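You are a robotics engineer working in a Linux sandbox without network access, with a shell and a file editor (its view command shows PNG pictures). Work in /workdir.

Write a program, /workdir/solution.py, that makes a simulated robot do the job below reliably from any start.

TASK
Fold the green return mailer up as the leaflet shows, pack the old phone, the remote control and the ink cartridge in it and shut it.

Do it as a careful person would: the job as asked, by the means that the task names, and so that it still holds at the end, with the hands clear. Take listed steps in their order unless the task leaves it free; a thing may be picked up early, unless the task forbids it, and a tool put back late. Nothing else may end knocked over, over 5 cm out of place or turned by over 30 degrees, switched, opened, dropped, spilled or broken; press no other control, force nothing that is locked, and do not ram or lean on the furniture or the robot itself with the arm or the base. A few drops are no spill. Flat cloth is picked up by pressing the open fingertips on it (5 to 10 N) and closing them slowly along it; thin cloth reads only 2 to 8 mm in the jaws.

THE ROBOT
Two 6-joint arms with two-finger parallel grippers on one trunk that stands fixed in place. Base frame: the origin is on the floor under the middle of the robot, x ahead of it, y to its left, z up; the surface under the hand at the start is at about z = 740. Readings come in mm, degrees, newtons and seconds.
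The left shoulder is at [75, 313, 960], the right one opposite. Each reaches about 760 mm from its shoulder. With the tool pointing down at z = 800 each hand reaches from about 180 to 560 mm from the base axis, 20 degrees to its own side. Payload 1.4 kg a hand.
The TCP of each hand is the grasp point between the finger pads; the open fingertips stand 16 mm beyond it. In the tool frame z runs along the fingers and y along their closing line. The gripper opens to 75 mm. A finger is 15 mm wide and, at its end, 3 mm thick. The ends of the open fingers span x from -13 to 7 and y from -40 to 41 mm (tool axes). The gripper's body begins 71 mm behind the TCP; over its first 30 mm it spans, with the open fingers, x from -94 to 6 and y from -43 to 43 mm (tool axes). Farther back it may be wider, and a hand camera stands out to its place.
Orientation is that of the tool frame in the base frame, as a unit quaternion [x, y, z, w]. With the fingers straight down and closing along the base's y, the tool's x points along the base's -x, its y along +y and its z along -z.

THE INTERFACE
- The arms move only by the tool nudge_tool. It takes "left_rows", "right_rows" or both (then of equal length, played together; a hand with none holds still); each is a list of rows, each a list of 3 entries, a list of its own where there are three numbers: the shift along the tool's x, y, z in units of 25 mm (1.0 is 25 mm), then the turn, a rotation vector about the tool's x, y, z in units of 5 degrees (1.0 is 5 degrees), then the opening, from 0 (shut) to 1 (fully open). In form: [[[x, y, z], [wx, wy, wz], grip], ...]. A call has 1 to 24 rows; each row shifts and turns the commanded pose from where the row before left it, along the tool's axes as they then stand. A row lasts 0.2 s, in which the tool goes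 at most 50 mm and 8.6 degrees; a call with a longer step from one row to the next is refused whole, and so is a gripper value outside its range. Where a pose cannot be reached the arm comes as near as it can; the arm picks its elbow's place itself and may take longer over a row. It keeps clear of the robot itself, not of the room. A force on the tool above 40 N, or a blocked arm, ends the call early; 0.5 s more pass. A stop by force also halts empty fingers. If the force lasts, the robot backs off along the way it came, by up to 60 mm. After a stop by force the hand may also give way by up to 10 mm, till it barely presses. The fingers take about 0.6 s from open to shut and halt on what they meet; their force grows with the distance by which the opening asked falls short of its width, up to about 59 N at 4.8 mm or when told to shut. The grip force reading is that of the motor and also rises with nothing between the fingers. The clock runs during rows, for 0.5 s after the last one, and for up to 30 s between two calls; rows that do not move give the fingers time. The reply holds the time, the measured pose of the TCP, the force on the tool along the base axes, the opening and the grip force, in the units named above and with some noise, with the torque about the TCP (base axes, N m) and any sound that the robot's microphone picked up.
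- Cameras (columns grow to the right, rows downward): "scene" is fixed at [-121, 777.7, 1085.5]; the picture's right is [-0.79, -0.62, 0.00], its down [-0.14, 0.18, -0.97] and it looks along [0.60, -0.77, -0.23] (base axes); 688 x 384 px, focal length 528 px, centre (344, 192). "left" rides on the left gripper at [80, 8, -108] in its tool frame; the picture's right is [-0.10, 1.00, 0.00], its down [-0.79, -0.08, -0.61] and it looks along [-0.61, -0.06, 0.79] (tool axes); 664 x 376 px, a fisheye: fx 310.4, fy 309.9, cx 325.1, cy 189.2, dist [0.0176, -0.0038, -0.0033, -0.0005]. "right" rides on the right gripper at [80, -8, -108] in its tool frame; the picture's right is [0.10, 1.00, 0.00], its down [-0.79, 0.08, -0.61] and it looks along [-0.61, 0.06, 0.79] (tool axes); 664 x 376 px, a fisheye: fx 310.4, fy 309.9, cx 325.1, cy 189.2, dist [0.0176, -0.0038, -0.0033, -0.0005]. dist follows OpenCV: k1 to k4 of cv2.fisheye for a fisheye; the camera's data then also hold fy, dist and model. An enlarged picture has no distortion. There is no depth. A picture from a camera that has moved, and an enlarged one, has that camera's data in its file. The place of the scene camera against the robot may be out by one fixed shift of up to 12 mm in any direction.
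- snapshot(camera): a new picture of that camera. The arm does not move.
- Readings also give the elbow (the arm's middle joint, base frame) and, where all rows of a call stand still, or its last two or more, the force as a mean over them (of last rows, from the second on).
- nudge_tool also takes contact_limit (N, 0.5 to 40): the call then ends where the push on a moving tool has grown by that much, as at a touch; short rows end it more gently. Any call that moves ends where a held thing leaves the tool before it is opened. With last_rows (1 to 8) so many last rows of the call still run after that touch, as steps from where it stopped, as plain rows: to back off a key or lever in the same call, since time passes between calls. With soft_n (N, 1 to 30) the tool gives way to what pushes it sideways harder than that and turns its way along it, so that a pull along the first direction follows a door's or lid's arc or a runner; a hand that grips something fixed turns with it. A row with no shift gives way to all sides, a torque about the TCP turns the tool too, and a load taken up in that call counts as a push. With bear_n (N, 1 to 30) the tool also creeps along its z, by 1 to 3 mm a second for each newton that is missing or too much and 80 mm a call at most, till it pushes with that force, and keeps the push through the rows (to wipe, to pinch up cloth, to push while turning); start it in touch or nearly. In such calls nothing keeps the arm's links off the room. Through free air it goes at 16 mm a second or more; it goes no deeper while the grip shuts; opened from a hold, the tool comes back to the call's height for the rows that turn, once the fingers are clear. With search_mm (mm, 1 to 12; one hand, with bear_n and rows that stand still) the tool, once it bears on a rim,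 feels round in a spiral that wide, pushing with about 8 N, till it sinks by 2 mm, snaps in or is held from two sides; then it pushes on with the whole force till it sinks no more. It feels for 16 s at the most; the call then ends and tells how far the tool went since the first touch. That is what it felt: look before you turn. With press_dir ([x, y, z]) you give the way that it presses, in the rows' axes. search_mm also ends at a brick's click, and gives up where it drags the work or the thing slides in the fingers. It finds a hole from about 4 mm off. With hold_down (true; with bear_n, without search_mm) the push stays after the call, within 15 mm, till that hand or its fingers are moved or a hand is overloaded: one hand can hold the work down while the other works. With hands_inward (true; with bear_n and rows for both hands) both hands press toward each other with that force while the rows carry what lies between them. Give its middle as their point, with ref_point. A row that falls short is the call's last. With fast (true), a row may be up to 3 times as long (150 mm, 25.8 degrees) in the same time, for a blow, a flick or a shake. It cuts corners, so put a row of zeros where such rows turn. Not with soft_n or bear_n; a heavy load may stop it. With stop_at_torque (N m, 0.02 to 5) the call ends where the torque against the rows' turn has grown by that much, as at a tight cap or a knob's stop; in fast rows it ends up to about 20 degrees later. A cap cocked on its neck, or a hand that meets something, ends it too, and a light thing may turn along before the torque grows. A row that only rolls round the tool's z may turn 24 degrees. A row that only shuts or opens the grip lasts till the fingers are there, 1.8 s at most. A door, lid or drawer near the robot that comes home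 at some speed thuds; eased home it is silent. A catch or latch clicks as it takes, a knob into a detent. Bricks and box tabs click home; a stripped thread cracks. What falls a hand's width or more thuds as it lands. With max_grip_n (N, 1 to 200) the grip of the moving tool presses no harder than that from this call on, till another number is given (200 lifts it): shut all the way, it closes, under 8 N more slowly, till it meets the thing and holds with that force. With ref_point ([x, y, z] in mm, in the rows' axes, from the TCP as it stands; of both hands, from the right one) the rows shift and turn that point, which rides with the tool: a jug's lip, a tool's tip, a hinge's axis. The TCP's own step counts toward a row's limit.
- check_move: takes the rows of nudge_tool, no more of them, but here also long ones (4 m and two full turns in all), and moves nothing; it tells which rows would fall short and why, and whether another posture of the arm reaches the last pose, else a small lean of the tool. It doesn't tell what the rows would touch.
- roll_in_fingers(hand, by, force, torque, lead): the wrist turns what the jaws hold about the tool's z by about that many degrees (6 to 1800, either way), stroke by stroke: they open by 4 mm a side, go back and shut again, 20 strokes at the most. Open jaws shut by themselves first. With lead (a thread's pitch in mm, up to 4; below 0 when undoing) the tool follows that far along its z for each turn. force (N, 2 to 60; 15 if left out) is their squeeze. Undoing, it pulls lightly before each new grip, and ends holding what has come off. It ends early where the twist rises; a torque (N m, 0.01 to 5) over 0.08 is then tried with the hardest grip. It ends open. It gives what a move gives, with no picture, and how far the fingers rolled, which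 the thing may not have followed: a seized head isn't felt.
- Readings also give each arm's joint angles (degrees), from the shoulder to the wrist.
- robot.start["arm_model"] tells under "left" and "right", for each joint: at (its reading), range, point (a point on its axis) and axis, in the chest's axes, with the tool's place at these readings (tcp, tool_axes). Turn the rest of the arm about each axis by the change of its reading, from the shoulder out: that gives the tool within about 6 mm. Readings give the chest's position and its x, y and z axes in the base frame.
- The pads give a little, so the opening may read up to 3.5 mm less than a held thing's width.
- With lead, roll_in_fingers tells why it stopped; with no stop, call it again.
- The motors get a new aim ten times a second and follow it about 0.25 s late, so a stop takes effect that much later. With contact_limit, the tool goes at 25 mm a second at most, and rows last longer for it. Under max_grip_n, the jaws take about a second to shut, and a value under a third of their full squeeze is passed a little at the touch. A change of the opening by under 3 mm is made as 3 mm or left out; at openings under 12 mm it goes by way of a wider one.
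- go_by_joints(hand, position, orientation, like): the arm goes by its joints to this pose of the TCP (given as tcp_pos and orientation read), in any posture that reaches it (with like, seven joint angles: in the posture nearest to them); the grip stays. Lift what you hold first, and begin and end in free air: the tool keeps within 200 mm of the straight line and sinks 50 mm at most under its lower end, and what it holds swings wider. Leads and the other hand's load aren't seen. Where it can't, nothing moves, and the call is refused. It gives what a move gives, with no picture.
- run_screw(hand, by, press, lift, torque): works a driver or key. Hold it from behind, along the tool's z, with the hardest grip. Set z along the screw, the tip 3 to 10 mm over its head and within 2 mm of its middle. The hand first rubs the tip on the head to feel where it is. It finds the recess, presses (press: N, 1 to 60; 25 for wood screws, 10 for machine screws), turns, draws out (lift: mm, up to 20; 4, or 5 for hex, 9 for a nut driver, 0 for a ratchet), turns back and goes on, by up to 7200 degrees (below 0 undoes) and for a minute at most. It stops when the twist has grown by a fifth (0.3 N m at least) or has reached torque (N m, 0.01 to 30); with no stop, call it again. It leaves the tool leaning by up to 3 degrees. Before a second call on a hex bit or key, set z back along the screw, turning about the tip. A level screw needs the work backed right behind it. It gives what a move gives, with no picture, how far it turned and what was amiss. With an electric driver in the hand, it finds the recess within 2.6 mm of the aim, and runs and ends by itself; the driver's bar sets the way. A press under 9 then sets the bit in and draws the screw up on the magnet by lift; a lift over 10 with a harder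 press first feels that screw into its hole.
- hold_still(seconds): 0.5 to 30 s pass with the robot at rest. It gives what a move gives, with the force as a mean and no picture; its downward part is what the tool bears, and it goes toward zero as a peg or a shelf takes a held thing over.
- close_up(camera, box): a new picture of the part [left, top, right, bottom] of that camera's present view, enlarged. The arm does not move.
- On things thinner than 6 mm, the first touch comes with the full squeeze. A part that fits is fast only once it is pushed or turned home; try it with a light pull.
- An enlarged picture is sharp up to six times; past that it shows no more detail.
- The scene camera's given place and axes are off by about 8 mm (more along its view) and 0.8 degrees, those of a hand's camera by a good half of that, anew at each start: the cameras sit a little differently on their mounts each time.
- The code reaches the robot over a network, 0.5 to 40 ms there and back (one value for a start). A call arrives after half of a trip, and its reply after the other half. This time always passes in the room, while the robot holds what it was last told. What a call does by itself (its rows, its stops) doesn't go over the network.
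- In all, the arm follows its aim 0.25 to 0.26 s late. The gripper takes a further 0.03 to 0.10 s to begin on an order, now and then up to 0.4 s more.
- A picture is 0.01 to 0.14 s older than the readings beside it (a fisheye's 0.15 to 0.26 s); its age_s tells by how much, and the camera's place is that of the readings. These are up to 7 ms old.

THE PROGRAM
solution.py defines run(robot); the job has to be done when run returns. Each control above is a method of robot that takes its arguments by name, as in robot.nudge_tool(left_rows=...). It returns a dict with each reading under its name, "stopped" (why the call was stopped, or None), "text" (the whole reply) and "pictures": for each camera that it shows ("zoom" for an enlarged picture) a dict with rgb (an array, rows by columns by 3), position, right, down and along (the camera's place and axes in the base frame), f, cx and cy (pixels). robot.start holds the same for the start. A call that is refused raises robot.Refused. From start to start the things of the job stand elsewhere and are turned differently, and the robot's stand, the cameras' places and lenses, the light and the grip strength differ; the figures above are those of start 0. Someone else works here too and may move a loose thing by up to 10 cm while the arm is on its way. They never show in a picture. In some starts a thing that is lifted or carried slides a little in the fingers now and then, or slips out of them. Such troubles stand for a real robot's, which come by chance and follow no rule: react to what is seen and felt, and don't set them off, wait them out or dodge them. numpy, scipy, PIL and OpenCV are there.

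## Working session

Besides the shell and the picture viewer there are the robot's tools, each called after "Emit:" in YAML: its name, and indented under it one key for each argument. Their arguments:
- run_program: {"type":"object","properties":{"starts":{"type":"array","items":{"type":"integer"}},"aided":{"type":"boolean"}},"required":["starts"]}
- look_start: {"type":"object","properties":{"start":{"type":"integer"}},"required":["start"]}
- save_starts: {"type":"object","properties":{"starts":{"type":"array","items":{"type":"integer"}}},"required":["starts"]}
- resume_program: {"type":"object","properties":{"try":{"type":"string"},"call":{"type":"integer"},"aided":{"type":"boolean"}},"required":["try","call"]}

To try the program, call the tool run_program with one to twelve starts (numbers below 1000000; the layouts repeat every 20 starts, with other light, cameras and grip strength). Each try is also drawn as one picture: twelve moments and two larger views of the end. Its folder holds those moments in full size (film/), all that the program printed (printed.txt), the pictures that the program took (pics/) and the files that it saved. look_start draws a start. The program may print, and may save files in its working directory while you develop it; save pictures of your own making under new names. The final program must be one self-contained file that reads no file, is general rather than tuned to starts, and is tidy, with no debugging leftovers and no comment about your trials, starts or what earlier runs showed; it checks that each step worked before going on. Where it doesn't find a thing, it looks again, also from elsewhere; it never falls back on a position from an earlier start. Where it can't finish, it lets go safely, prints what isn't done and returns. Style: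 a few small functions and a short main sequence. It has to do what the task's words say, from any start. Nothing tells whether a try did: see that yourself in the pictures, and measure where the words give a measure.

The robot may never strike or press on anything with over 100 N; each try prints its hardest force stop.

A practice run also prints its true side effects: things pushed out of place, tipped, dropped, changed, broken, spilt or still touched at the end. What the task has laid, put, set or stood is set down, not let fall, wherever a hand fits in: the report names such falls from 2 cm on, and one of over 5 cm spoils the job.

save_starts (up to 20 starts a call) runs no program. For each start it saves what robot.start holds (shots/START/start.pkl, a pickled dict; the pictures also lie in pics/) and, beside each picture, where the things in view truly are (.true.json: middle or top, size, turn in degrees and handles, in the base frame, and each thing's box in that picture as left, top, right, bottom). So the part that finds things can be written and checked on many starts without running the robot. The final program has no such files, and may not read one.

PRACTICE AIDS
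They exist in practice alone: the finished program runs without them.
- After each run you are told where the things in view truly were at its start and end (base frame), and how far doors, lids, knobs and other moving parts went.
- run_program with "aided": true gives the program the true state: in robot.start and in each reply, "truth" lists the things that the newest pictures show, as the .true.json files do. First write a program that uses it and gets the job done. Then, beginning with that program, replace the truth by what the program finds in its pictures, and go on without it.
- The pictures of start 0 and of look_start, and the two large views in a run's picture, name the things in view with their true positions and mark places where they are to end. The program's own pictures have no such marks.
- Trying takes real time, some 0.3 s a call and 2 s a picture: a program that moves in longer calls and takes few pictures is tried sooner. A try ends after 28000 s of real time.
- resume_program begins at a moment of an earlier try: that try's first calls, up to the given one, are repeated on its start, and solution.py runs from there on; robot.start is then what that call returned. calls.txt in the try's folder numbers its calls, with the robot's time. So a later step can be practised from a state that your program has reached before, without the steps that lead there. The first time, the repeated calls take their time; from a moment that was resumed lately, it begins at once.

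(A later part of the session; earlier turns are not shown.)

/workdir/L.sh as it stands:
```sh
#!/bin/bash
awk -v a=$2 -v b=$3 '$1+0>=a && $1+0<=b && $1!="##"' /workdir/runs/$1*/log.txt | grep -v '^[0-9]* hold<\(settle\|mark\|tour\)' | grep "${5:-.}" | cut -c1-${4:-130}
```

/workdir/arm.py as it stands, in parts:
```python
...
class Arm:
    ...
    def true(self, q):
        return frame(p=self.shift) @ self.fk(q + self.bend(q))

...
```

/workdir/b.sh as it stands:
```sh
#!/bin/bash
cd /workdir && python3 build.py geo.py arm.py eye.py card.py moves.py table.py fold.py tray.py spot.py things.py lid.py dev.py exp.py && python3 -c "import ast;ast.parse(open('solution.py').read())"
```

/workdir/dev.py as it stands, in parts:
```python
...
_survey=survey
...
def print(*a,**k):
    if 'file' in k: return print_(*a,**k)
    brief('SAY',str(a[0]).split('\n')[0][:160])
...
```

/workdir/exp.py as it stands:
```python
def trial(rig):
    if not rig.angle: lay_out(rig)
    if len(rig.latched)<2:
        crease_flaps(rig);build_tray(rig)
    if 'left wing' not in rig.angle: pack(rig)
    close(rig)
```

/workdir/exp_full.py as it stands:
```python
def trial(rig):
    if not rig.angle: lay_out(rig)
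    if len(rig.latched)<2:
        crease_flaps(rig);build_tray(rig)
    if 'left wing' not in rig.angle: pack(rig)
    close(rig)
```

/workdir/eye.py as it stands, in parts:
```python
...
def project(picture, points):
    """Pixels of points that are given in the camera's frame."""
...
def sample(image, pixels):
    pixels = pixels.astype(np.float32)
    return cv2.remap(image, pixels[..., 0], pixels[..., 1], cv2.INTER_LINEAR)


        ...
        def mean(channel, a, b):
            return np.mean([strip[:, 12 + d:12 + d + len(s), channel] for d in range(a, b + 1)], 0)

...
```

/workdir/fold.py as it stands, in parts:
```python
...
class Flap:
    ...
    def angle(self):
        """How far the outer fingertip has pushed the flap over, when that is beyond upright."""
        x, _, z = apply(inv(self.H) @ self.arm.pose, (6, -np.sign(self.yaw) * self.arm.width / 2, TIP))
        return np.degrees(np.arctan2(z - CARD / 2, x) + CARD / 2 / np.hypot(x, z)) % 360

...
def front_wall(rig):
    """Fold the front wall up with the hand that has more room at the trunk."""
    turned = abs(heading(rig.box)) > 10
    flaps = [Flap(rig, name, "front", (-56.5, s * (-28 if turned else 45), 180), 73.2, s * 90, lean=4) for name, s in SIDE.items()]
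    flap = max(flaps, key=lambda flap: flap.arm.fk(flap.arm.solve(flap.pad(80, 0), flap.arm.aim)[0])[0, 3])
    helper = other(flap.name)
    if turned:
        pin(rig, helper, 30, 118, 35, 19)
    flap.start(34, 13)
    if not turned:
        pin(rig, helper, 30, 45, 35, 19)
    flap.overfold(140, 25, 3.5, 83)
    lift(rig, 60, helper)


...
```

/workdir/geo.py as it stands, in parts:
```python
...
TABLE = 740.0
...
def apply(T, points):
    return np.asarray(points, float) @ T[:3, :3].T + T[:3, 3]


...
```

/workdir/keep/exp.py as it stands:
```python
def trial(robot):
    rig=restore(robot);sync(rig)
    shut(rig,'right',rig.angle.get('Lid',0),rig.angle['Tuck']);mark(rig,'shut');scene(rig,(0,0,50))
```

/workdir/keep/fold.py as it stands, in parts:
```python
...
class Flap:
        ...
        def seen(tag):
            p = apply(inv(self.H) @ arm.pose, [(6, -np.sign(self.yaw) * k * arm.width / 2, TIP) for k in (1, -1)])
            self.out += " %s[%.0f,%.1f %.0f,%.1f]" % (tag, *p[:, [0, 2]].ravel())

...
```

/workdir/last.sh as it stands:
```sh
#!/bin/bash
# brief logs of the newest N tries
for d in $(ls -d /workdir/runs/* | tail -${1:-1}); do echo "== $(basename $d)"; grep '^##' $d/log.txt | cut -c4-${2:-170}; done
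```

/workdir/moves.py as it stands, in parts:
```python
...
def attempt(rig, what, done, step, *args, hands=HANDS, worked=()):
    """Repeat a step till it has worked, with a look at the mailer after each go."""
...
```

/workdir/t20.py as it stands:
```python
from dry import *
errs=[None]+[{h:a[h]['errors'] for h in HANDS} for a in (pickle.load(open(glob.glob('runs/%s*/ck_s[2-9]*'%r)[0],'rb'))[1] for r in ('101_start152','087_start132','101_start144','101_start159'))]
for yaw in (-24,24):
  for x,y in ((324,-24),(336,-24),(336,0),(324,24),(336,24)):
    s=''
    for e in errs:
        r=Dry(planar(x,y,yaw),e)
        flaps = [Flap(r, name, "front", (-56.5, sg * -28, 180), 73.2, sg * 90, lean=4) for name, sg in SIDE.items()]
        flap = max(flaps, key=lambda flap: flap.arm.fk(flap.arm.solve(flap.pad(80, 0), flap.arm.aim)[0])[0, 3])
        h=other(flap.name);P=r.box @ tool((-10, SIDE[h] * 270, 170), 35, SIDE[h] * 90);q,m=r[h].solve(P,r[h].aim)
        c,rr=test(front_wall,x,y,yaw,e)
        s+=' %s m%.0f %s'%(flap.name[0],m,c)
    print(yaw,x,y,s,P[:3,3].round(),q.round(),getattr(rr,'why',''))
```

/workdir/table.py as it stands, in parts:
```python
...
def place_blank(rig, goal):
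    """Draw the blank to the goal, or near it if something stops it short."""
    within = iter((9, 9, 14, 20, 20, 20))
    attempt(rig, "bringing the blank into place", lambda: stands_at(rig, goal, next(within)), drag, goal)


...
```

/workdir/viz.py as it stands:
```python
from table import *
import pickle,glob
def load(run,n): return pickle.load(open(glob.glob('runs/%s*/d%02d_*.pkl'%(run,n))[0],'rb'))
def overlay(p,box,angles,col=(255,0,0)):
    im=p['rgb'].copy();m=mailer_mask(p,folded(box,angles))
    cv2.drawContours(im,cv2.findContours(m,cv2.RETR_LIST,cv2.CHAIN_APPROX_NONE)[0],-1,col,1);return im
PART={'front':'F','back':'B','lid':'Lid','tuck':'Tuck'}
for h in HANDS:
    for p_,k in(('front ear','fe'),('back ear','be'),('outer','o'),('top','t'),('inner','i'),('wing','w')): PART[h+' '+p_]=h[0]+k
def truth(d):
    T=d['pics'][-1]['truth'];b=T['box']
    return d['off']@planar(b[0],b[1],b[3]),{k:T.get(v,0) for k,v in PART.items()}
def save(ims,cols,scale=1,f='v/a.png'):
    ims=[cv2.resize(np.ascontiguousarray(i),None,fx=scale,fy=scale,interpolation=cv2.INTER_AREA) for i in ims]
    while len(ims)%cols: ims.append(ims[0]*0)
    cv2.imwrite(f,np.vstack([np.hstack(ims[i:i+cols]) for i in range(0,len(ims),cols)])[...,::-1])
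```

```bash
cd /workdir && ./last.sh 1 260 | head -40
```

```text
== 104_start152
survey n8 [336 -14 -24] off [3.2 2.9 0. ] max 3.3 rms 0.78 tips 0.9
plan [336. -48.] [336.  -8.] -24 edge 340
253 place_blank<lay_out [334 -46 -4] e0.8,-1.4,-0.0 q0.98 
278 place_blank<lay_out [338 -49 1] e0.3,-1.9,1.0 q0.98 
survey n15 [335 -48 1] off [1.5 2.4 1. ] max 4.6 rms 1.27 tips 1.7
437 crease_flaps [334 -48 1] e1.0,0.0,-0.5 q0.98 F=83/82
502 crease_flaps [333 -50 1] e-0.5,-1.0,-0.5 q0.98 lbe=88/88
! prise<start ['stopped in row 3 (right hand): the force on the tool passed its limit at 40 N (the reading']
SAY folding the right back ear: a move was cut short: stopped in row 3 (right hand): the force on the tool passed its limit at 40 N (the readings are from after the
524 crease_flaps [333 -49 1] e-0.0,-0.5,-0.5 q0.98 rbe=-0/0
584 crease_flaps [332 -48 1] e-0.0,0.1,-0.5 q0.98 rbe=90/88
639 crease_flaps [330 -48 2] e-0.0,-0.4,-0.5 q0.98 
692 crease_flaps [329 -48 2] e-0.0,-0.4,-0.5 q0.98 
761 crease_flaps [330 -51 2] e0.4,0.6,-0.5 q0.97 lo=26/25 li=34/34
832 crease_flaps [330 -42 2] e0.6,-0.4,-0.0 q0.96 ro=26/25 ri=32/33
870 roll_and_latch<build_side [364 -42 1] e1.9,-0.1,-0.5 q0.93 ro=24/25 ri=34/33 lbe=84/89
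935 build_side<build_tray [370 -40 2] e2.4,1.3,-1.5 q0.93 ro=90/90 ri=93/89
945 build_tray [369 -40 2] e1.4,1.3,0.5 q0.95 B=90/91 ro=88/90 ri=93/89
958 roll_and_latch<build_side [369 -37 3] e1.4,2.3,0.0 q0.92 lo=25/24 li=32/34 ro=86/90
1026 build_side<build_tray [375 -42 2] e3.9,-0.7,0.0 q0.92 lo=91/90 li=93/90 lbe=84/90
1036 build_tray [375 -41 2] e3.9,0.3,0.0 q0.95 B=90/89 lo=91/90 lbe=84/90
things 2 phon 0.83 [494 -290] e4,-3,0
things 2 cont 0.81 [571 189] e2,1,0
things 2 cart 0.67 [497 284] e6,1,-1
things 1 phon 0.84 [494 -288] e4,-1,0
things 1 phon 0.84 [315 -286] e3,-1,0
1117 pack [374 -41 2] e2.9,0.3,0.0 q0.94 lbe=84/90
things 2 cont 0.81 [571 189] e2,1,0
things 2 cart 0.67 [497 284] e6,1,-1
things 1 cart 0.90 [496 285] e5,2,-1
things 1 cart 0.92 [316 204] e7,-2,-1
1195 pack [374 -40 2] e2.9,0.8,0.0 q0.92 lbe=84/90
things 2 cont 0.81 [571 189] e2,1,0
things 1 cont 0.82 [568 193] e-1,5,0
things 1 cont 0.87 [317 203] e1,-0,-1
1271 pack [374 -41 2] e2.4,-0.2,0.0 q0.92 lbe=84/90
1330 close [381 -42 2] e2.9,-0.4,0.0 q0.92 lw=87/92 lbe=84/90
1352 place_tray<make_room [367 -34 0] e2.8,0.1,0.0 q0.93 lw=81/92 lbe=84/90
1415 close [375 -36 0] e2.8,-0.6,0.0 q0.93 rw=88/92 lw=80/92 lbe=84/90
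```

```bash
cd /workdir && sed -i 's/if not rig.angle: lay_out/if rig.place is None: lay_out/' exp_full.py; cp exp_full.py exp.py; ./b.sh; ./L.sh 104_start152 502 524 150 | head -12
```

```text
502 look<_looked L[-8 251 220] o[0 1 0] w74.6 R[-21 -249 220] o[0 0 0] w74.6 
502 look<_looked L[-8 251 220] o[0 1 0] w74.6 R[-21 -249 220] o[0 0 0] w74.6 
504 mark<track L[-6 253 220] o[0 1 0] w74.6 R[-19 -247 220] o[0 0 0] w74.6 
507 approach<prise R[78 -128 69] o[-9 -3 -4] w56.6 
508 prise<start R[84 -127 7] o[-4 -2 -1] w56.6 
509 settle<prise L[-6 253 220] o[0 1 0] w74.6 R[86 -126 7] o[-2 -1 -1] w56.6 
510 settle<prise R[87 -126 7] o[-1 -1 -1] w56.6 
511 settle<prise R[89 -125 8] o[1 0 0] w56.6 
512 settle<prise R[88 -125 9] o[0 0 0] w56.6 
514 prise<start R[88 -126 4] o[0 0 0] w56.6 
514 let_go<back_off L[-6 252 220] o[0 0 0] w74.6 R[88 -126 4] o[0 0 0] w56.6 
516 let_go<back_off L[-6 252 220] o[0 0 0] w74.6 R[88 -120 6] o[0 6 1] w74.2 
```

Emit:
resume_program:
  try: "101_start152"
  call: 259
  aided: true

```text
start 152: the program ran to its end; ended at 291 s after 153 calls; force stops 0; side effects: none; picture: runs/105_start152/film.png
truly, at the start (base frame, mm): green return mailer middle [249.0, 7.0, 741.0], turned -91.0 degrees; old phone middle [491.0, -282.0, 748.0], turned 36.0 degrees; green return mailer inside top [253.0, 7.0, 743.0], turned -91.0 degrees; remote control middle [571.0, 182.0, 748.0], turned -111.0 degrees; ink cartridge middle [495.0, 278.0, 748.0], turned 58.0 degrees; green return mailer right outer wall middle [246.0, -128.0, 741.0], turned to -0.0 degrees (shut 90.0, open 0.0); green return mailer right wall top middle [245.0, -167.0, 741.0], turned to 0.0 degrees (shut 90.0, open 0.0); green return mailer right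 back ear middle [338.0, -114.0, 741.0], turned to 0.0 degrees (shut 90.0, open 0.0); green return mailer right front ear middle [155.0, -111.0, 741.0], turned to -0.0 degrees (shut 90.0, open 0.0); green return mailer back wall middle [342.0, 6.0, 741.0], turned to -0.0 degrees (shut 90.0, open 0.0); green return mailer right inner wall middle [245.0, -207.0, 741.0], turned to 0.0 degrees (shut 90.0, open 0.0); green return mailer front wall middle [156.0, 9.0, 741.0], turned to -0.0 degrees (shut 90.0, open 0.0); green return mailer left inner wall middle [252.0, 221.0, 741.0], turned to 0.0 degrees (shut 90.0, open 0.0); green return mailer left wall top middle [252.0, 182.0, 741.0], turned to 0.0 degrees (shut 90.0, open 0.0); green return mailer right lid wing middle [430.0, -110.0, 741.0], turned to 0.0 degrees (shut 90.0, open 0.0); green return mailer lid middle [433.0, 4.0, 741.0], turned to -0.0 degrees (shut 90.0, open 0.0)
truly, at the end (base frame, mm): green return mailer middle [336.0, 1.0, 742.0], turned -115.0 degrees; old phone middle [485.0, -291.0, 748.0], turned 47.0 degrees; green return mailer inside top [340.0, -1.0, 743.0], turned -115.0 degrees; remote control middle [571.0, 182.0, 748.0], turned -111.0 degrees; ink cartridge middle [495.0, 278.0, 748.0], turned 58.0 degrees; green return mailer right inner wall middle [245.0, -193.0, 742.0], turned to -0.0 degrees (shut 90.0, open 0.0); green return mailer left front ear middle [305.0, 149.0, 742.0], turned to 0.0 degrees (shut 90.0, open 0.0); green return mailer right wall top middle [261.0, -157.0, 742.0], turned to 0.3 degrees (shut 90.0, open 0.0); green return mailer left inner wall middle [428.0, 194.0, 742.0], turned to 0.1 degrees (shut 90.0, open 0.0); green return mailer left wall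 top middle [411.0, 159.0, 742.0], turned to 0.6 degrees (shut 90.0, open 0.0); green return mailer right back ear middle [368.0, -147.0, 742.0], turned to 0.1 degrees (shut 90.0, open 0.0); green return mailer left outer wall middle [394.0, 123.0, 742.0], turned to -0.0 degrees (shut 90.0, open 0.0); green return mailer right outer wall middle [278.0, -121.0, 742.0], turned to 0.0 degrees (shut 90.0, open 0.0); green return mailer right lid wing middle [454.0, -181.0, 742.0], turned to 0.2 degrees (shut 90.0, open 0.0); green return mailer front wall middle [252.0, 41.0, 742.0], turned to 0.0 degrees (shut 90.0, open 0.0); green return mailer right front ear middle [202.0, -69.0, 742.0], turned to 0.0 degrees (shut 90.0, open 0.0)
truly, parts that move: green return mailer right outer wall turns from 90 (shut) to 0 (open) degrees: -0 at the start, -0 to -0 on the way, 0 at the end; green return mailer right wall top turns from 90 (shut) to 0 (open) degrees: 0 at the start, 0 to 0.4 on the way, 0.3 at the end; green return mailer right back ear turns from 90 (shut) to 0 (open) degrees: 0 at the start, 0 to 0.1 on the way, 0.1 at the end; green return mailer right front ear turns from 90 (shut) to 0 (open) degrees: -0 at the start, -0 to -0 on the way, 0 at the end; green return mailer back wall turns from 90 (shut) to 0 (open) degrees: -0 at the start, -0 to -0 on the way, 0 at the end; green return mailer right inner wall turns from 90 (shut) to 0 (open) degrees: 0 at the start, 0 to 0 on the way, -0 at the end; green return mailer front wall turns from 90 (shut) to 0 (open) degrees: -0 at the start, -0 to -0 on the way, 0 at the end; green return mailer left inner wall turns from 90 (shut) to 0 (open) degrees: 0 at the start, 0 to 0.1 on the way, 0.1 at the end
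```

```bash
cd /workdir && ./last.sh 1 260 | grep -v "^things" | head -14;  ./last.sh 1 260 | tail -2
```

```text
== 105_start152
SAY folding the front wall: a move was cut short: [('right', '8, 9, 10, 11', 'row 8: the arm would meet the other arm; short by 12.0 mm and 1.0 degrees; another pos
207 crease_flaps [335 -11 -24] e-0.5,-0.0,-0.0 q0.98 F=0/0
SAY folding the front wall: a move was cut short: [('right', '8, 9, 10, 11', 'row 8: the arm would meet the other arm; short by 12.0 mm and 1.0 degrees; another pos
228 crease_flaps [336 -6 -24] e0.0,0.5,-0.0 q0.98 F=0/0
SAY folding the front wall: a move was cut short: [('right', '8, 9, 10, 11', 'row 8: the arm would meet the other arm; short by 12.0 mm and 1.0 degrees; another pos
248 crease_flaps [336 -4 -24] e0.1,-0.5,1.0 q0.98 F=0/0
SAY folding the front wall: a move was cut short: [('right', '8, 9, 10, 11', 'row 8: the arm would meet the other arm; short by 12.0 mm and 1.0 degrees; another pos
270 crease_flaps [337 1 -25] e0.1,0.5,-0.0 q0.98 F=1/0
SAY folding the front wall: a move was cut short: [('right', '8, 9, 10, 11', 'row 8: the arm would meet the other arm; short by 12.0 mm and 1.0 degrees; another pos
290 crease_flaps [337 5 -25] e0.1,0.5,-0.0 q0.98 F=0/0
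FAILED folding the front wall [('crease_flaps', 1118), ('attempt', 795), ('check', 24)]
290 crease_flaps [337 5 -25] e0.1,0.5,-0.0 q0.98 F=0/0
FAILED folding the front wall [('crease_flaps', 1118), ('attempt', 795), ('check', 24)]
```

```bash
cd /workdir && cat > t21.py <<'E'
from viz import *
import json
ims=[]
for run,n in (('101_start152',1),('104_start152',10)):
    fs=sorted(glob.glob('runs/%s/d*_survey.pkl'%run));d=pickle.load(open(fs[0] if n==1 else fs[-1],'rb'))
    pics=d['pics'];print(len(pics),d['box'][:2,3])
    xs,ys=np.meshgrid(np.arange(760,500,-0.5),np.arange(150,-250,-0.5),indexing='ij')
    best=[]
    for p in pics:
        P=apply(p['into'],np.dstack([xs,ys,0*xs+TABLE]));px=project(p,P);seen=sample(p['clear'],px)*(P[...,2]>0)
        best.append((seen.mean()/np.linalg.norm(P[260,400]),sample(np.float32(p['rgb']),px)*seen[...,None]))
    for _,im in sorted(best,key=lambda b:-b[0])[:2]:
        im=np.uint8(im).copy()
        for x in range(520,760,20): cv2.line(im,(0,(760-x)*2),(15 if x%100 else 800,(760-x)*2),(255,0,0),1)
        cv2.line(im,(300,0),(300,520),(255,0,0),1)
        ims.append(im)
save(ims,2,0.6)
E
python3 t21.py; python3 - <<'E'
import json,glob
for f in glob.glob('/workdir/shots/12/pics/*scene*true.json'):
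    d=json.load(open(f));print([ (x['name'],x.get('centre')) for x in d if 'mailer' not in x['name']])
E
```

```text
8 [250.21676288   8.22830509]
15 [335.45575285 -47.56369276]Traceback (most recent call last):
  File "<stdin>", line 3, in <module>
TypeError: string indices must be integers, not 'str'
```

View /workdir/v/a.png

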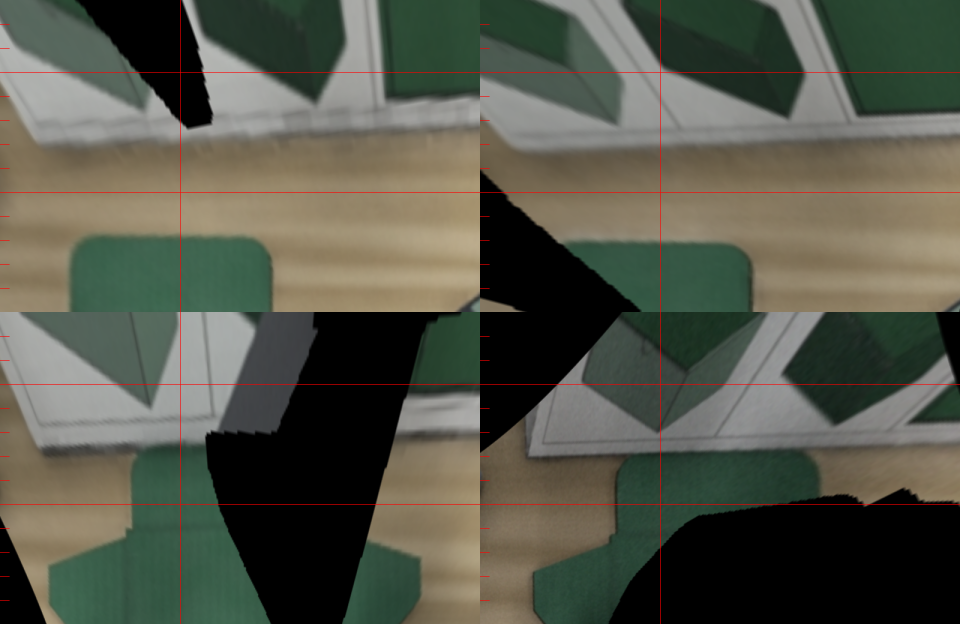

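```bash
cd /workdir && sed -i 's/pin(rig, helper, 30, 118, 35, 19)/pin(rig, helper, 35, 160, 35, 19)/' fold.py; python3 t20.py | cut -c1-60;  cat > exp.py <<'E'
def trial(rig):
    attempt(rig, "folding the front wall", lambda: rig.angle.get('front',0)>72, front_wall, worked=["front"])
    place_blank(rig, rig.place)
E
./b.sh
```

```text
-24 324 -24  r m22 . r m16 . r m15 . r m20 . r m9 . [428. 23
-24 336 -24  r m37 . r m30 . r m29 . r m35 . r m23 . [440. 2
-24 336 0  r m51 . r m43 . r m42 . r m49 . r m36 . [440. 259
-24 324 24  r m47 . r m40 . r m39 . r m45 . r m33 . [428. 28
-24 336 24  r m68 . r m60 X r m58 X r m67 . r m51 X [440. 28
24 324 -24  l m47 . l m55 . l m54 . l m49 . l m53 . [ 428. -
24 336 -24  l m69 . l m77 . l m76 . l m70 . l m75 . [ 440. -
24 336 0  l m51 . l m60 . l m59 . l m52 . l m58 . [ 440. -25
24 324 24  l m22 . l m31 . l m30 . l m23 . l m28 . [ 428. -2
24 336 24  l m37 . l m46 . l m45 . l m38 . l m44 . [ 440. -2
```

Emit:
resume_program:
  try: "101_start152"
  call: 259
  aided: true

```text
start 152: the program ran to its end; ended at 302 s after 116 calls; force stops 0; side effects: none; picture: runs/106_start152/film.png
truly, at the start (base frame, mm): green return mailer middle [249.0, 7.0, 741.0], turned -91.0 degrees; old phone middle [491.0, -282.0, 748.0], turned 36.0 degrees; green return mailer inside top [253.0, 7.0, 743.0], turned -91.0 degrees; remote control middle [571.0, 182.0, 748.0], turned -111.0 degrees; ink cartridge middle [495.0, 278.0, 748.0], turned 58.0 degrees; green return mailer right outer wall middle [246.0, -128.0, 741.0], turned to -0.0 degrees (shut 90.0, open 0.0); green return mailer right wall top middle [245.0, -167.0, 741.0], turned to 0.0 degrees (shut 90.0, open 0.0); green return mailer right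 back ear middle [338.0, -114.0, 741.0], turned to 0.0 degrees (shut 90.0, open 0.0); green return mailer right front ear middle [155.0, -111.0, 741.0], turned to -0.0 degrees (shut 90.0, open 0.0); green return mailer back wall middle [342.0, 6.0, 741.0], turned to -0.0 degrees (shut 90.0, open 0.0); green return mailer right inner wall middle [245.0, -207.0, 741.0], turned to 0.0 degrees (shut 90.0, open 0.0); green return mailer front wall middle [156.0, 9.0, 741.0], turned to -0.0 degrees (shut 90.0, open 0.0); green return mailer left inner wall middle [252.0, 221.0, 741.0], turned to 0.0 degrees (shut 90.0, open 0.0); green return mailer left wall top middle [252.0, 182.0, 741.0], turned to 0.0 degrees (shut 90.0, open 0.0); green return mailer right lid wing middle [430.0, -110.0, 741.0], turned to 0.0 degrees (shut 90.0, open 0.0); green return mailer lid middle [433.0, 4.0, 741.0], turned to -0.0 degrees (shut 90.0, open 0.0)
truly, at the end (base frame, mm): green return mailer middle [330.0, -63.0, 742.0], turned -92.0 degrees; old phone middle [485.0, -292.0, 748.0], turned 46.0 degrees; green return mailer inside top [334.0, -63.0, 743.0], turned -92.0 degrees; remote control middle [571.0, 182.0, 748.0], turned -111.0 degrees; ink cartridge middle [495.0, 278.0, 748.0], turned 58.0 degrees; green return mailer right inner wall middle [322.0, -277.0, 742.0], turned to -0.0 degrees (shut 90.0, open 0.0); green return mailer left inner wall middle [339.0, 151.0, 742.0], turned to -0.0 degrees (shut 90.0, open 0.0); green return mailer left front ear middle [272.0, 60.0, 776.0], turned to -1.0 degrees (shut 90.0, open 0.0); green return mailer right wall top middle [323.0, -237.0, 742.0], turned to 0.4 degrees (shut 90.0, open 0.0); green return mailer right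 front ear middle [262.0, -180.0, 776.0], turned to -0.9 degrees (shut 90.0, open 0.0); green return mailer left wall top middle [337.0, 112.0, 742.0], turned to 0.5 degrees (shut 90.0, open 0.0); green return mailer left outer wall middle [336.0, 72.0, 741.0], turned to -0.0 degrees (shut 90.0, open 0.0); green return mailer right outer wall middle [325.0, -198.0, 742.0], turned to 0.0 degrees (shut 90.0, open 0.0); green return mailer right back ear middle [417.0, -187.0, 742.0], turned to 0.1 degrees (shut 90.0, open 0.0); green return mailer left back ear middle [427.0, 54.0, 742.0], turned to 1.2 degrees (shut 90.0, open 0.0); green return mailer front wall middle [267.0, -60.0, 777.0], turned to 79.2 degrees (shut 90.0, open 0.0)
truly, parts that move: green return mailer right outer wall turns from 90 (shut) to 0 (open) degrees: -0 at the start, -0 to 0.4 on the way, 0 at the end; green return mailer right wall top turns from 90 (shut) to 0 (open) degrees: 0 at the start, 0 to 0.4 on the way, 0.4 at the end; green return mailer right back ear turns from 90 (shut) to 0 (open) degrees: 0 at the start, 0 to 0.1 on the way, 0.1 at the end; green return mailer right front ear turns from 90 (shut) to 0 (open) degrees: -0 at the start, -0.9 to -0 on the way, -0.9 at the end; green return mailer back wall turns from 90 (shut) to 0 (open) degrees: -0 at the start, -0 to 0.1 on the way, 0 at the end; green return mailer right inner wall turns from 90 (shut) to 0 (open) degrees: 0 at the start, 0 to 0 on the way, -0 at the end; green return mailer front wall turns from 90 (shut) to 0 (open) degrees: -0 at the start, -0 to 135.1 on the way, 79.2 at the end; green return mailer left inner wall turns from 90 (shut) to 0 (open) degrees: 0 at the start, 0 to 0 on the way, -0 at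 the end
```

```bash
cd /workdir && ./last.sh 1 260 | grep -v "^things" | head -8;  ./L.sh 106 0 300 130 | grep -v "settle\|look" | head -40
```

```text
== 106_start152
274  [346 -22 -19] e0.4,-0.6,0.5 q0.98 F=80/80
300 place_blank [332 -62 -2] e0.2,-1.9,0.1 q0.98 
END {'ro': 0, 'rt': 0, 'rbe': 0, 'rfe': -1, 'B': 0, 'ri': 0, 'F': 79, 'li': 0, 'lt': 0, 'rw': 0, 'Lid': 0, 'lo': 0, 'lbe': 1, 'lw': 1, 'lfe': -1, 'Tuck': 0}
restored /workdir/runs/101_start152/ck_s6_186.6.pkl 0.7000000000000739
190 approach<press L[31 163 40] o[-4 2 -4] w0.0 
191 set_down<press L[33 161 9] o[-2 1 -1] w0.0 
195 set_down<press L[38 162 5] o[3 2 2] w0.0 
196 set_down<press L[38 162 3] o[3 2 0] w0.0 
197 set_down<press L[38 164 -1] o[3 3 -4] w0.0 f[-2 0 20] 
200 approach<prise R[-99 29 68] o[0 -5 -3] w74.9 
201 prise<start R[-99 30 6] o[-1 -4 -1] w74.9 
209 prise<start R[-98 33 3] o[1 -1 3] w74.9 
210 prise<start R[-99 33 2] o[0 -1 2] w74.9 f[0 -3 20] 
212 squeeze<prise R[-98 34 2] o[0 0 2] w65.0 f[-1 -3 20] 
213 prise<start R[-98 33 2] o[-1 -1 1] w65.0 f[-2 -2 19] 
219 squeeze<prise R[-98 33 2] o[-1 -1 1] w64.6 f[-2 -2 20] 
220 prise<start R[-98 34 5] o[-1 0 1] w64.6 f[-5 -6 18] F=4
224 prise<start R[-90 34 23] o[2 0 4] w64.6 f[-6 -5 18] F=32
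225 prise<start R[-91 34 27] o[1 0 5] w52.8 F=10
227 prise<start L[38 163 -1] o[3 3 -5] w0.0 f[0 0 20] R[-92 34 27] o[0 0 5] w74.6 
229 prise<start R[-104 32 39] o[-6 -2 -4] w74.6 
230 carry<overfold R[-98 31 5] o[0 -3 1] w74.6 
231 carry<overfold R[-88 30 5] o[2 -4 2] w74.9 
234 carry<overfold R[-47 20 53] o[-4 -13 -4] w74.9 box=[344 -26 742 -20 0] F=55
236 overfold<front_wall R[21 26 48] o[-2 -7 1] w74.9 F=124
237 overfold<front_wall L[39 162 -1] o[4 2 -5] w0.0 f[2 0 20] R[22 27 47] o[-1 -7 1] w74.9 
238 overfold<front_wall R[27 27 44] o[0 -7 1] w74.9 F=131
238 overfold<front_wall L[39 162 -1] o[4 2 -5] w0.0 f[1 0 21] R[27 27 43] o[0 -7 0] w74.9 
266 lift<overfold R[26 36 122] o[-1 2 -4] w74.6 F=80
267 lift<front_wall L[38 161 62] o[3 1 -2] w0.0 
268 park<track L[44 162 138] o[8 2 1] w0.0 R[25 33 130] o[-2 -1 -4] w74.6 
271 park<track L[-113 222 220] o[0 -1 0] w74.9 R[91 -235 220] o[4 0 1] w74.6 
275 mark<track L[-109 235 219] o[0 -1 -1] w74.9 R[55 -237 221] o[1 0 1] w74.6 
277 approach<press L[19 150 40] o[-6 0 -3] w0.0 R[19 -155 43] o[-5 -5 0] w44.8 
279 set_down<press L[23 148 8] o[-2 -2 -1] w0.0 R[22 -152 8] o[-3 -2 0] w23.7 
283 set_down<press L[26 149 4] o[1 -1 2] w0.0 R[24 -150 3] o[-1 0 1] w0.0 
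284 set_down<press L[26 149 3] o[1 -1 1] w0.0 R[24 -150 3] o[-1 0 1] w0.0 
285 set_down<press L[26 149 3] o[1 -1 1] w0.0 R[23 -150 3] o[-2 0 1] w0.0 
287 drag<place_blank L[-21 107 4] o[6 3 2] w0.0 R[61 -175 4] o[-11 3 1] w0.0 box=[330 -56 742 -6 0]
293 drag<place_blank L[-26 101 5] o[2 0 1] w0.0 R[71 -178 4] o[-1 1 1] w0.0 
295 lift<drag L[-25 102 60] o[2 1 -3] w0.0 R[73 -176 61] o[1 3 -2] w0.0 
296 park<track L[30 141 133] o[8 -3 -1] w0.0 R[33 -147 135] o[8 5 1] w0.0 
298 park<track L[-8 252 221] o[2 1 1] w74.9 R[-8 -254 219] o[2 -4 -1] w74.9 
```

```bash
cd /workdir && for r in 101_start159 101_start164; do n=$(grep -an "SAY packing" runs/$r/log.txt | head -1 | cut -d: -f1); sed -n "$((n-5)),$((n+2))p" runs/$r/log.txt | cut -c1-200; done; cat eye.py
```

```text
917 squeeze<pick L[-59 243 2] o[-3 0 -1] w37.4 cont=[320 240 748 -59 0]
918 pick<fetch L[-53 242 22] o[3 -2 -1] w38.1 cont=[326 238 766 -59 1]
919 lay_in<fetch L[-53 243 22] o[-29 7 -3] w0.0 cont=[324 238 748 -60 0]
920 lay_in<fetch L[-53 244 22] o[-3 1 -1] w0.0 R[-48 -250 219] o[0 0 -1] w74.9 
922 lay_in<fetch L[-28 236 24] o[-8 1 -1] w0.0 
## SAY packing the remote control: the thing slipped out
923 let_go<back_off L[-28 237 24] o[1 0 0] w0.0 R[-48 -250 219] o[0 0 -1] w74.9 
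924 let_go<back_off L[-23 236 28] o[5 0 4] w74.6 R[-48 -250 219] o[0 0 -1] w74.9 cont=[313 238 748 -60 0]
938 squeeze<pick L[-46 251 1] o[-2 1 -2] w47.5 
939 pick<fetch L[-38 249 22] o[6 -2 -1] w48.2 cart=[327 184 752 48 2]
940 lay_in<fetch L[-40 250 23] o[-16 15 -2] w30.8 cart=[327 185 748 48 0]
941 lay_in<fetch L[-46 248 22] o[-3 -2 -1] w0.0 R[-69 -247 219] o[-1 -1 -1] w75.0 
946 lay_in<fetch L[-26 238 23] o[-6 3 -2] w0.0 
## SAY packing the ink cartridge: the thing slipped out
947 let_go<back_off L[-23 238 23] o[2 -1 0] w0.0 R[-69 -247 219] o[-1 -1 -1] w75.0 
948 let_go<back_off L[-18 238 28] o[7 -1 5] w74.8 R[-69 -247 219] o[-1 -1 -1] w75.0 cart=[315 184 748 48 0]
from arm import *
# ------------------------------------------------------------------ cameras

def project(picture, points):
    """Pixels of points that are given in the camera's frame."""
    centre = (picture["cx"] - 0.5, picture["cy"] - 0.5)
    if picture.get("model") != "fisheye":
        return points[..., :2] / np.maximum(points[..., 2:], 1e-3) * picture["f"] + centre
    r = np.maximum(np.hypot(points[..., 0], points[..., 1]), 1e-9)
    t = np.minimum(np.arctan2(r, points[..., 2]), 1.6)
    scale = t * np.polyval([*picture["dist"][::-1], 1], t * t) / r
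    return points[..., :2] * scale[..., None] * (picture["f"], picture["fy"]) + centre


def rays(picture, pixels):
    """Unit rays of a hand camera's pixels, in the camera's frame."""
    m = (np.asarray(pixels, float) + 0.5 - (picture["cx"], picture["cy"])) / (picture["f"], picture["fy"])
    r = t = np.maximum(np.linalg.norm(m, axis=-1), 1e-9)
    for _ in range(6):
        t = r / np.polyval([*picture["dist"][::-1], 1], t * t)
    return np.concatenate([m * (np.sin(t) / r)[..., None], np.cos(t)[..., None]], -1)


def sample(image, pixels):
    pixels = pixels.astype(np.float32)
    return cv2.remap(image, pixels[..., 0], pixels[..., 1], cv2.INTER_LINEAR)


def colours(picture):
    """How green and how wooden each pixel is, from 0 to 1, and its brightness against the table's."""
    if "colours" not in picture:
        rgb = cv2.GaussianBlur(picture["rgb"].astype(np.float32), (0, 0), 0.7) + 2
        tint, light = np.log(rgb[..., ::2] / rgb[..., 1:2]), rgb.mean(2)
        gripper = rgb[325:365, 260:400].mean((0, 1))
        wood = np.log(gripper[::2] / gripper[1]) + (0.15, -0.25)
        for _ in range(3):
            table = np.linalg.norm(tint - wood, axis=2) < 0.14
            check(table.any(), "the camera sees no table")
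            table &= light >= min(np.percentile(light, 60), np.percentile(light[table], 70))
            wood = np.median(tint[table], 0)
        red, blue = np.moveaxis(tint - wood, 2, 0)
        picture["colours"] = np.dstack([np.clip((-0.27 - red) / 0.16, 0, 1) * (blue < 0.3),
                                        np.clip((0.19 - np.hypot(red, 0.8 * blue)) / 0.08, 0, 1),
                                        light / np.median(light[table])]).astype(np.float32)
    return picture["colours"]


# --------------------------------------------------------------- flat blank

CARD = 2.8
HALF_OUTLINE = [
    (-119, 0), (-120.5, 5.5), (-124.5, 9.5), (-129.7, 11), (-129.7, 95.3), (-127.4, 97), (-125.4, 122.8),
    (-111.4, 147), (-64, 147), (-60.1, 143), (-60.1, 97), (-57.5, 104), (-57.5, 172), (-53.2, 172.5),
    (-50.6, 249.3), (50.6, 249.3), (53.2, 172.5), (57.5, 172), (57.5, 104), (60.1, 97), (60.1, 143), (64, 147),
    (111.4, 147), (125.4, 122.8), (127.4, 97), (130.3, 94), (130.6, 88), (132.5, 88), (137.5, 105),
    (143.7, 116), (152.7, 127.4), (165.7, 139.8), (179, 150.7), (209.5, 150.7), (233.2, 87.6), (239.5, 87.4),
    (240.3, 82.4), (285.5, 82.4), (293, 80.8), (299.8, 76.4), (304.2, 69.8), (305.7, 62.4), (305.7, 0)]


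def mirrored(half):
    return np.array(half + [(u, -v) for u, v in half[::-1] if v], float)


OUTLINE = mirrored(HALF_OUTLINE)


def along_edges(polygon, step):
    """Points along a polygon's sides, with their outward normals."""
    sense = np.sign(cv2.contourArea(polygon.astype(np.float32), True))
    points, normals = [], []
    for a, b in zip(polygon, np.roll(polygon, -1, 0)):
        length = np.linalg.norm(b - a)
        if length >= 6:
            n, d = max(1, int((length - 3) / step)), (b - a) / length
            points += [(*(a + d * (1.5 + (i + 0.5) / n * (length - 3))), 0) for i in range(n)]
            normals += [(sense * d[1], -sense * d[0], 0)] * n
    return np.array(points), np.array(normals)


def fit_blank(picture, pose, spans=(30, 18, 10, 5, 3)):
    """Refine the flat blank's pose in the camera's frame on its outline: pose, covariance, edge count."""
    points, normals = along_edges(OUTLINE, 4)
    points = points + CARD * Z
    image, first = colours(picture), pose
    for span in spans:
        p = project(picture, apply(pose, points))
        along = project(picture, apply(pose, points + np.cross(Z, normals))) - p
        out = project(picture, apply(pose, points + normals)) - p
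        n = along[:, ::-1] * (1, -1) / (np.linalg.norm(along, axis=1, keepdims=True) + 1e-9)
        n *= np.sign((n * out).sum(1, keepdims=True))
        s = np.arange(-span - 6, span + 6.1, 0.5)
        strip, s = sample(image, p[:, None] + s[:, None] * n[:, None]), s[12:-12]

        def mean(channel, a, b):
            return np.mean([strip[:, 12 + d:12 + d + len(s), channel] for d in range(a, b + 1)], 0)

        drop = np.clip(mean(0, -3, -1) - mean(0, 1, 3), 0, 1)
        score = drop * (mean(0, -8, -2) * mean(1, 6, 12) > 0.4) * (1 - 0.5 * np.abs(s) / span)
        near = drop * (np.abs(s - s[score.argmax(1), None]) <= 1.5)
        seen = score.max(1) > 0.2
        if seen.sum() < 20:
            return pose, None, 0
        found = (p + n * ((near * s).sum(1) / (near.sum(1) + 1e-9))[:, None])[seen]

        def misses(x):
            moved = twist(x) @ pose
            return np.r_[((project(picture, apply(moved, points[seen])) - found) * n[seen]).sum(1),
                         gap(first, moved) / (60, 60, 60, 10, 10, 10)]

        x, left, spread = minimise(misses, np.zeros(6), max(0.5, span / 6), 2)
        pose = twist(x) @ pose
    return pose, spread, int((np.abs(left[:-6]) < 0.8).sum())


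def never_dark(pictures):
    """Each pixel's greatest brightness, with green counted as bright: it is low on the hand's own fingers."""
    return np.max([colours(p) @ np.float32([0.45, 0, 1]) for p in pictures], 0)


def finger_tips(pictures, arm):
    """Pixels of the two open fingertips."""
    light = never_dark(pictures)
    tips = []
    for x, y in project(pictures[0], apply(inv(arm.given_mount), FINGER_TIPS)):
        left, top = int(x) - 45, int(y) - 45
        patch = cv2.resize(light[top:top + 115, left:left + 90], None, fx=4, fy=4, interpolation=cv2.INTER_CUBIC)
        dark = patch < (np.percentile(patch, 2) + np.percentile(patch, 60)) / 2
        _, labels, stats, _ = cv2.connectedComponentsWithStats(dark.astype(np.uint8))
        rows, columns = np.nonzero(labels == 1 + stats[1:, cv2.CC_STAT_AREA].argmax())
        end = rows < rows.min() + 12
        tips.append((left + (columns[end].mean() + 0.5) / 4 - 0.5, top + rows.min() / 4 - 0.5))
    return np.array(tips)


FINGER_TIPS = np.array([(6, -39.4, TIP), (6, 39.4, TIP)])
ERROR_SIZE = np.array([0.7, 0.7, 0.7, 2, 2, 2, 3, 3, 2, 0.5, 0.5, 0.5, 3, 3, 3, 0.5, 0.5, 0.5])


def calibrate(rig, views, tips, box):
    """Fit both arms' errors and the blank's pose to views of the flat blank."""
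    floor = np.diag([0.6, 0.6, 0.6, 0.15, 0.15, 0.15]) ** 2
    weights = [np.linalg.cholesky(np.linalg.inv(view["spread"] + floor)).T for view in views]

    def misses(x):
        for i, name in enumerate(HANDS):
            rig[name].set_errors(x[3 + 18 * i:21 + 18 * i].copy())
        out = [x[3:] / np.tile(ERROR_SIZE, 2)]
        for view, weight in zip(views, weights):
            off = inv(rig.camera(view)) @ planar(*x[:3]) @ inv(view["blank"])
            out.append(weight @ gap(np.eye(4), off))
        for name, (picture, pixels) in tips.items():
            out.append((project(picture, apply(inv(rig[name].mount), FINGER_TIPS)) - pixels).ravel() / 0.4)
        return np.concatenate(out)

    x = np.r_[box[0, 3], box[1, 3], heading(box), rig["left"].errors, rig["right"].errors]
    x, left, _ = minimise(misses, minimise(misses, x, 30, 1)[0], 3, 2)
    return planar(*x[:3]), left
```

```bash
cd /workdir && for f in $(grep -al "slipped out\|not in the fingers" runs/*/log.txt); do grep -an "SAY packing.*\(slipped\|not in the fing\)" $f | cut -d: -f1 | while read n; do echo "$f $(sed -n "$((n-6)),$((n-1))p" $f | grep -a "pick<fetch\|lay_in" | cut -c1-52 | tr '\n' '|')"; done; done | cut -c1-260; grep -ac "squeeze<pick" runs/0[7-9]*/log.txt runs/10*/log.txt | awk -F: '{s+=$2} END{print s}'
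```

```text
runs/075_start51/log.txt 910 pick<fetch R[-63 -243 2] o[-4 -1 -1] w74.9 |914 pick<fetch R[-56 -240 23] o[3 1 0] w44.4 phon=[3|916 lay_in<fetch R[-54 -241 25] o[-30 -6 1] w0.0 pho|916 lay_in<fetch L[-63 248 219] o[0 0 -1] w74.9 R[-5|918 lay_in<fetch R[-28 -237 
runs/101_start159/log.txt 914 pick<fetch L[-60 244 3] o[-4 0 0] w74.9 |918 pick<fetch L[-53 242 22] o[3 -2 -1] w38.1 cont=[|919 lay_in<fetch L[-53 243 22] o[-29 7 -3] w0.0 cont|920 lay_in<fetch L[-53 244 22] o[-3 1 -1] w0.0 R[-48|922 lay_in<fetch L[-28 236 24]
runs/101_start164/log.txt 936 pick<fetch L[-48 252 2] o[-4 1 -1] w75.0 |939 pick<fetch L[-38 249 22] o[6 -2 -1] w48.2 cart=[|940 lay_in<fetch L[-40 250 23] o[-16 15 -2] w30.8 ca|941 lay_in<fetch L[-46 248 22] o[-3 -2 -1] w0.0 R[-6|946 lay_in<fetch L[-26 238 23
122
```

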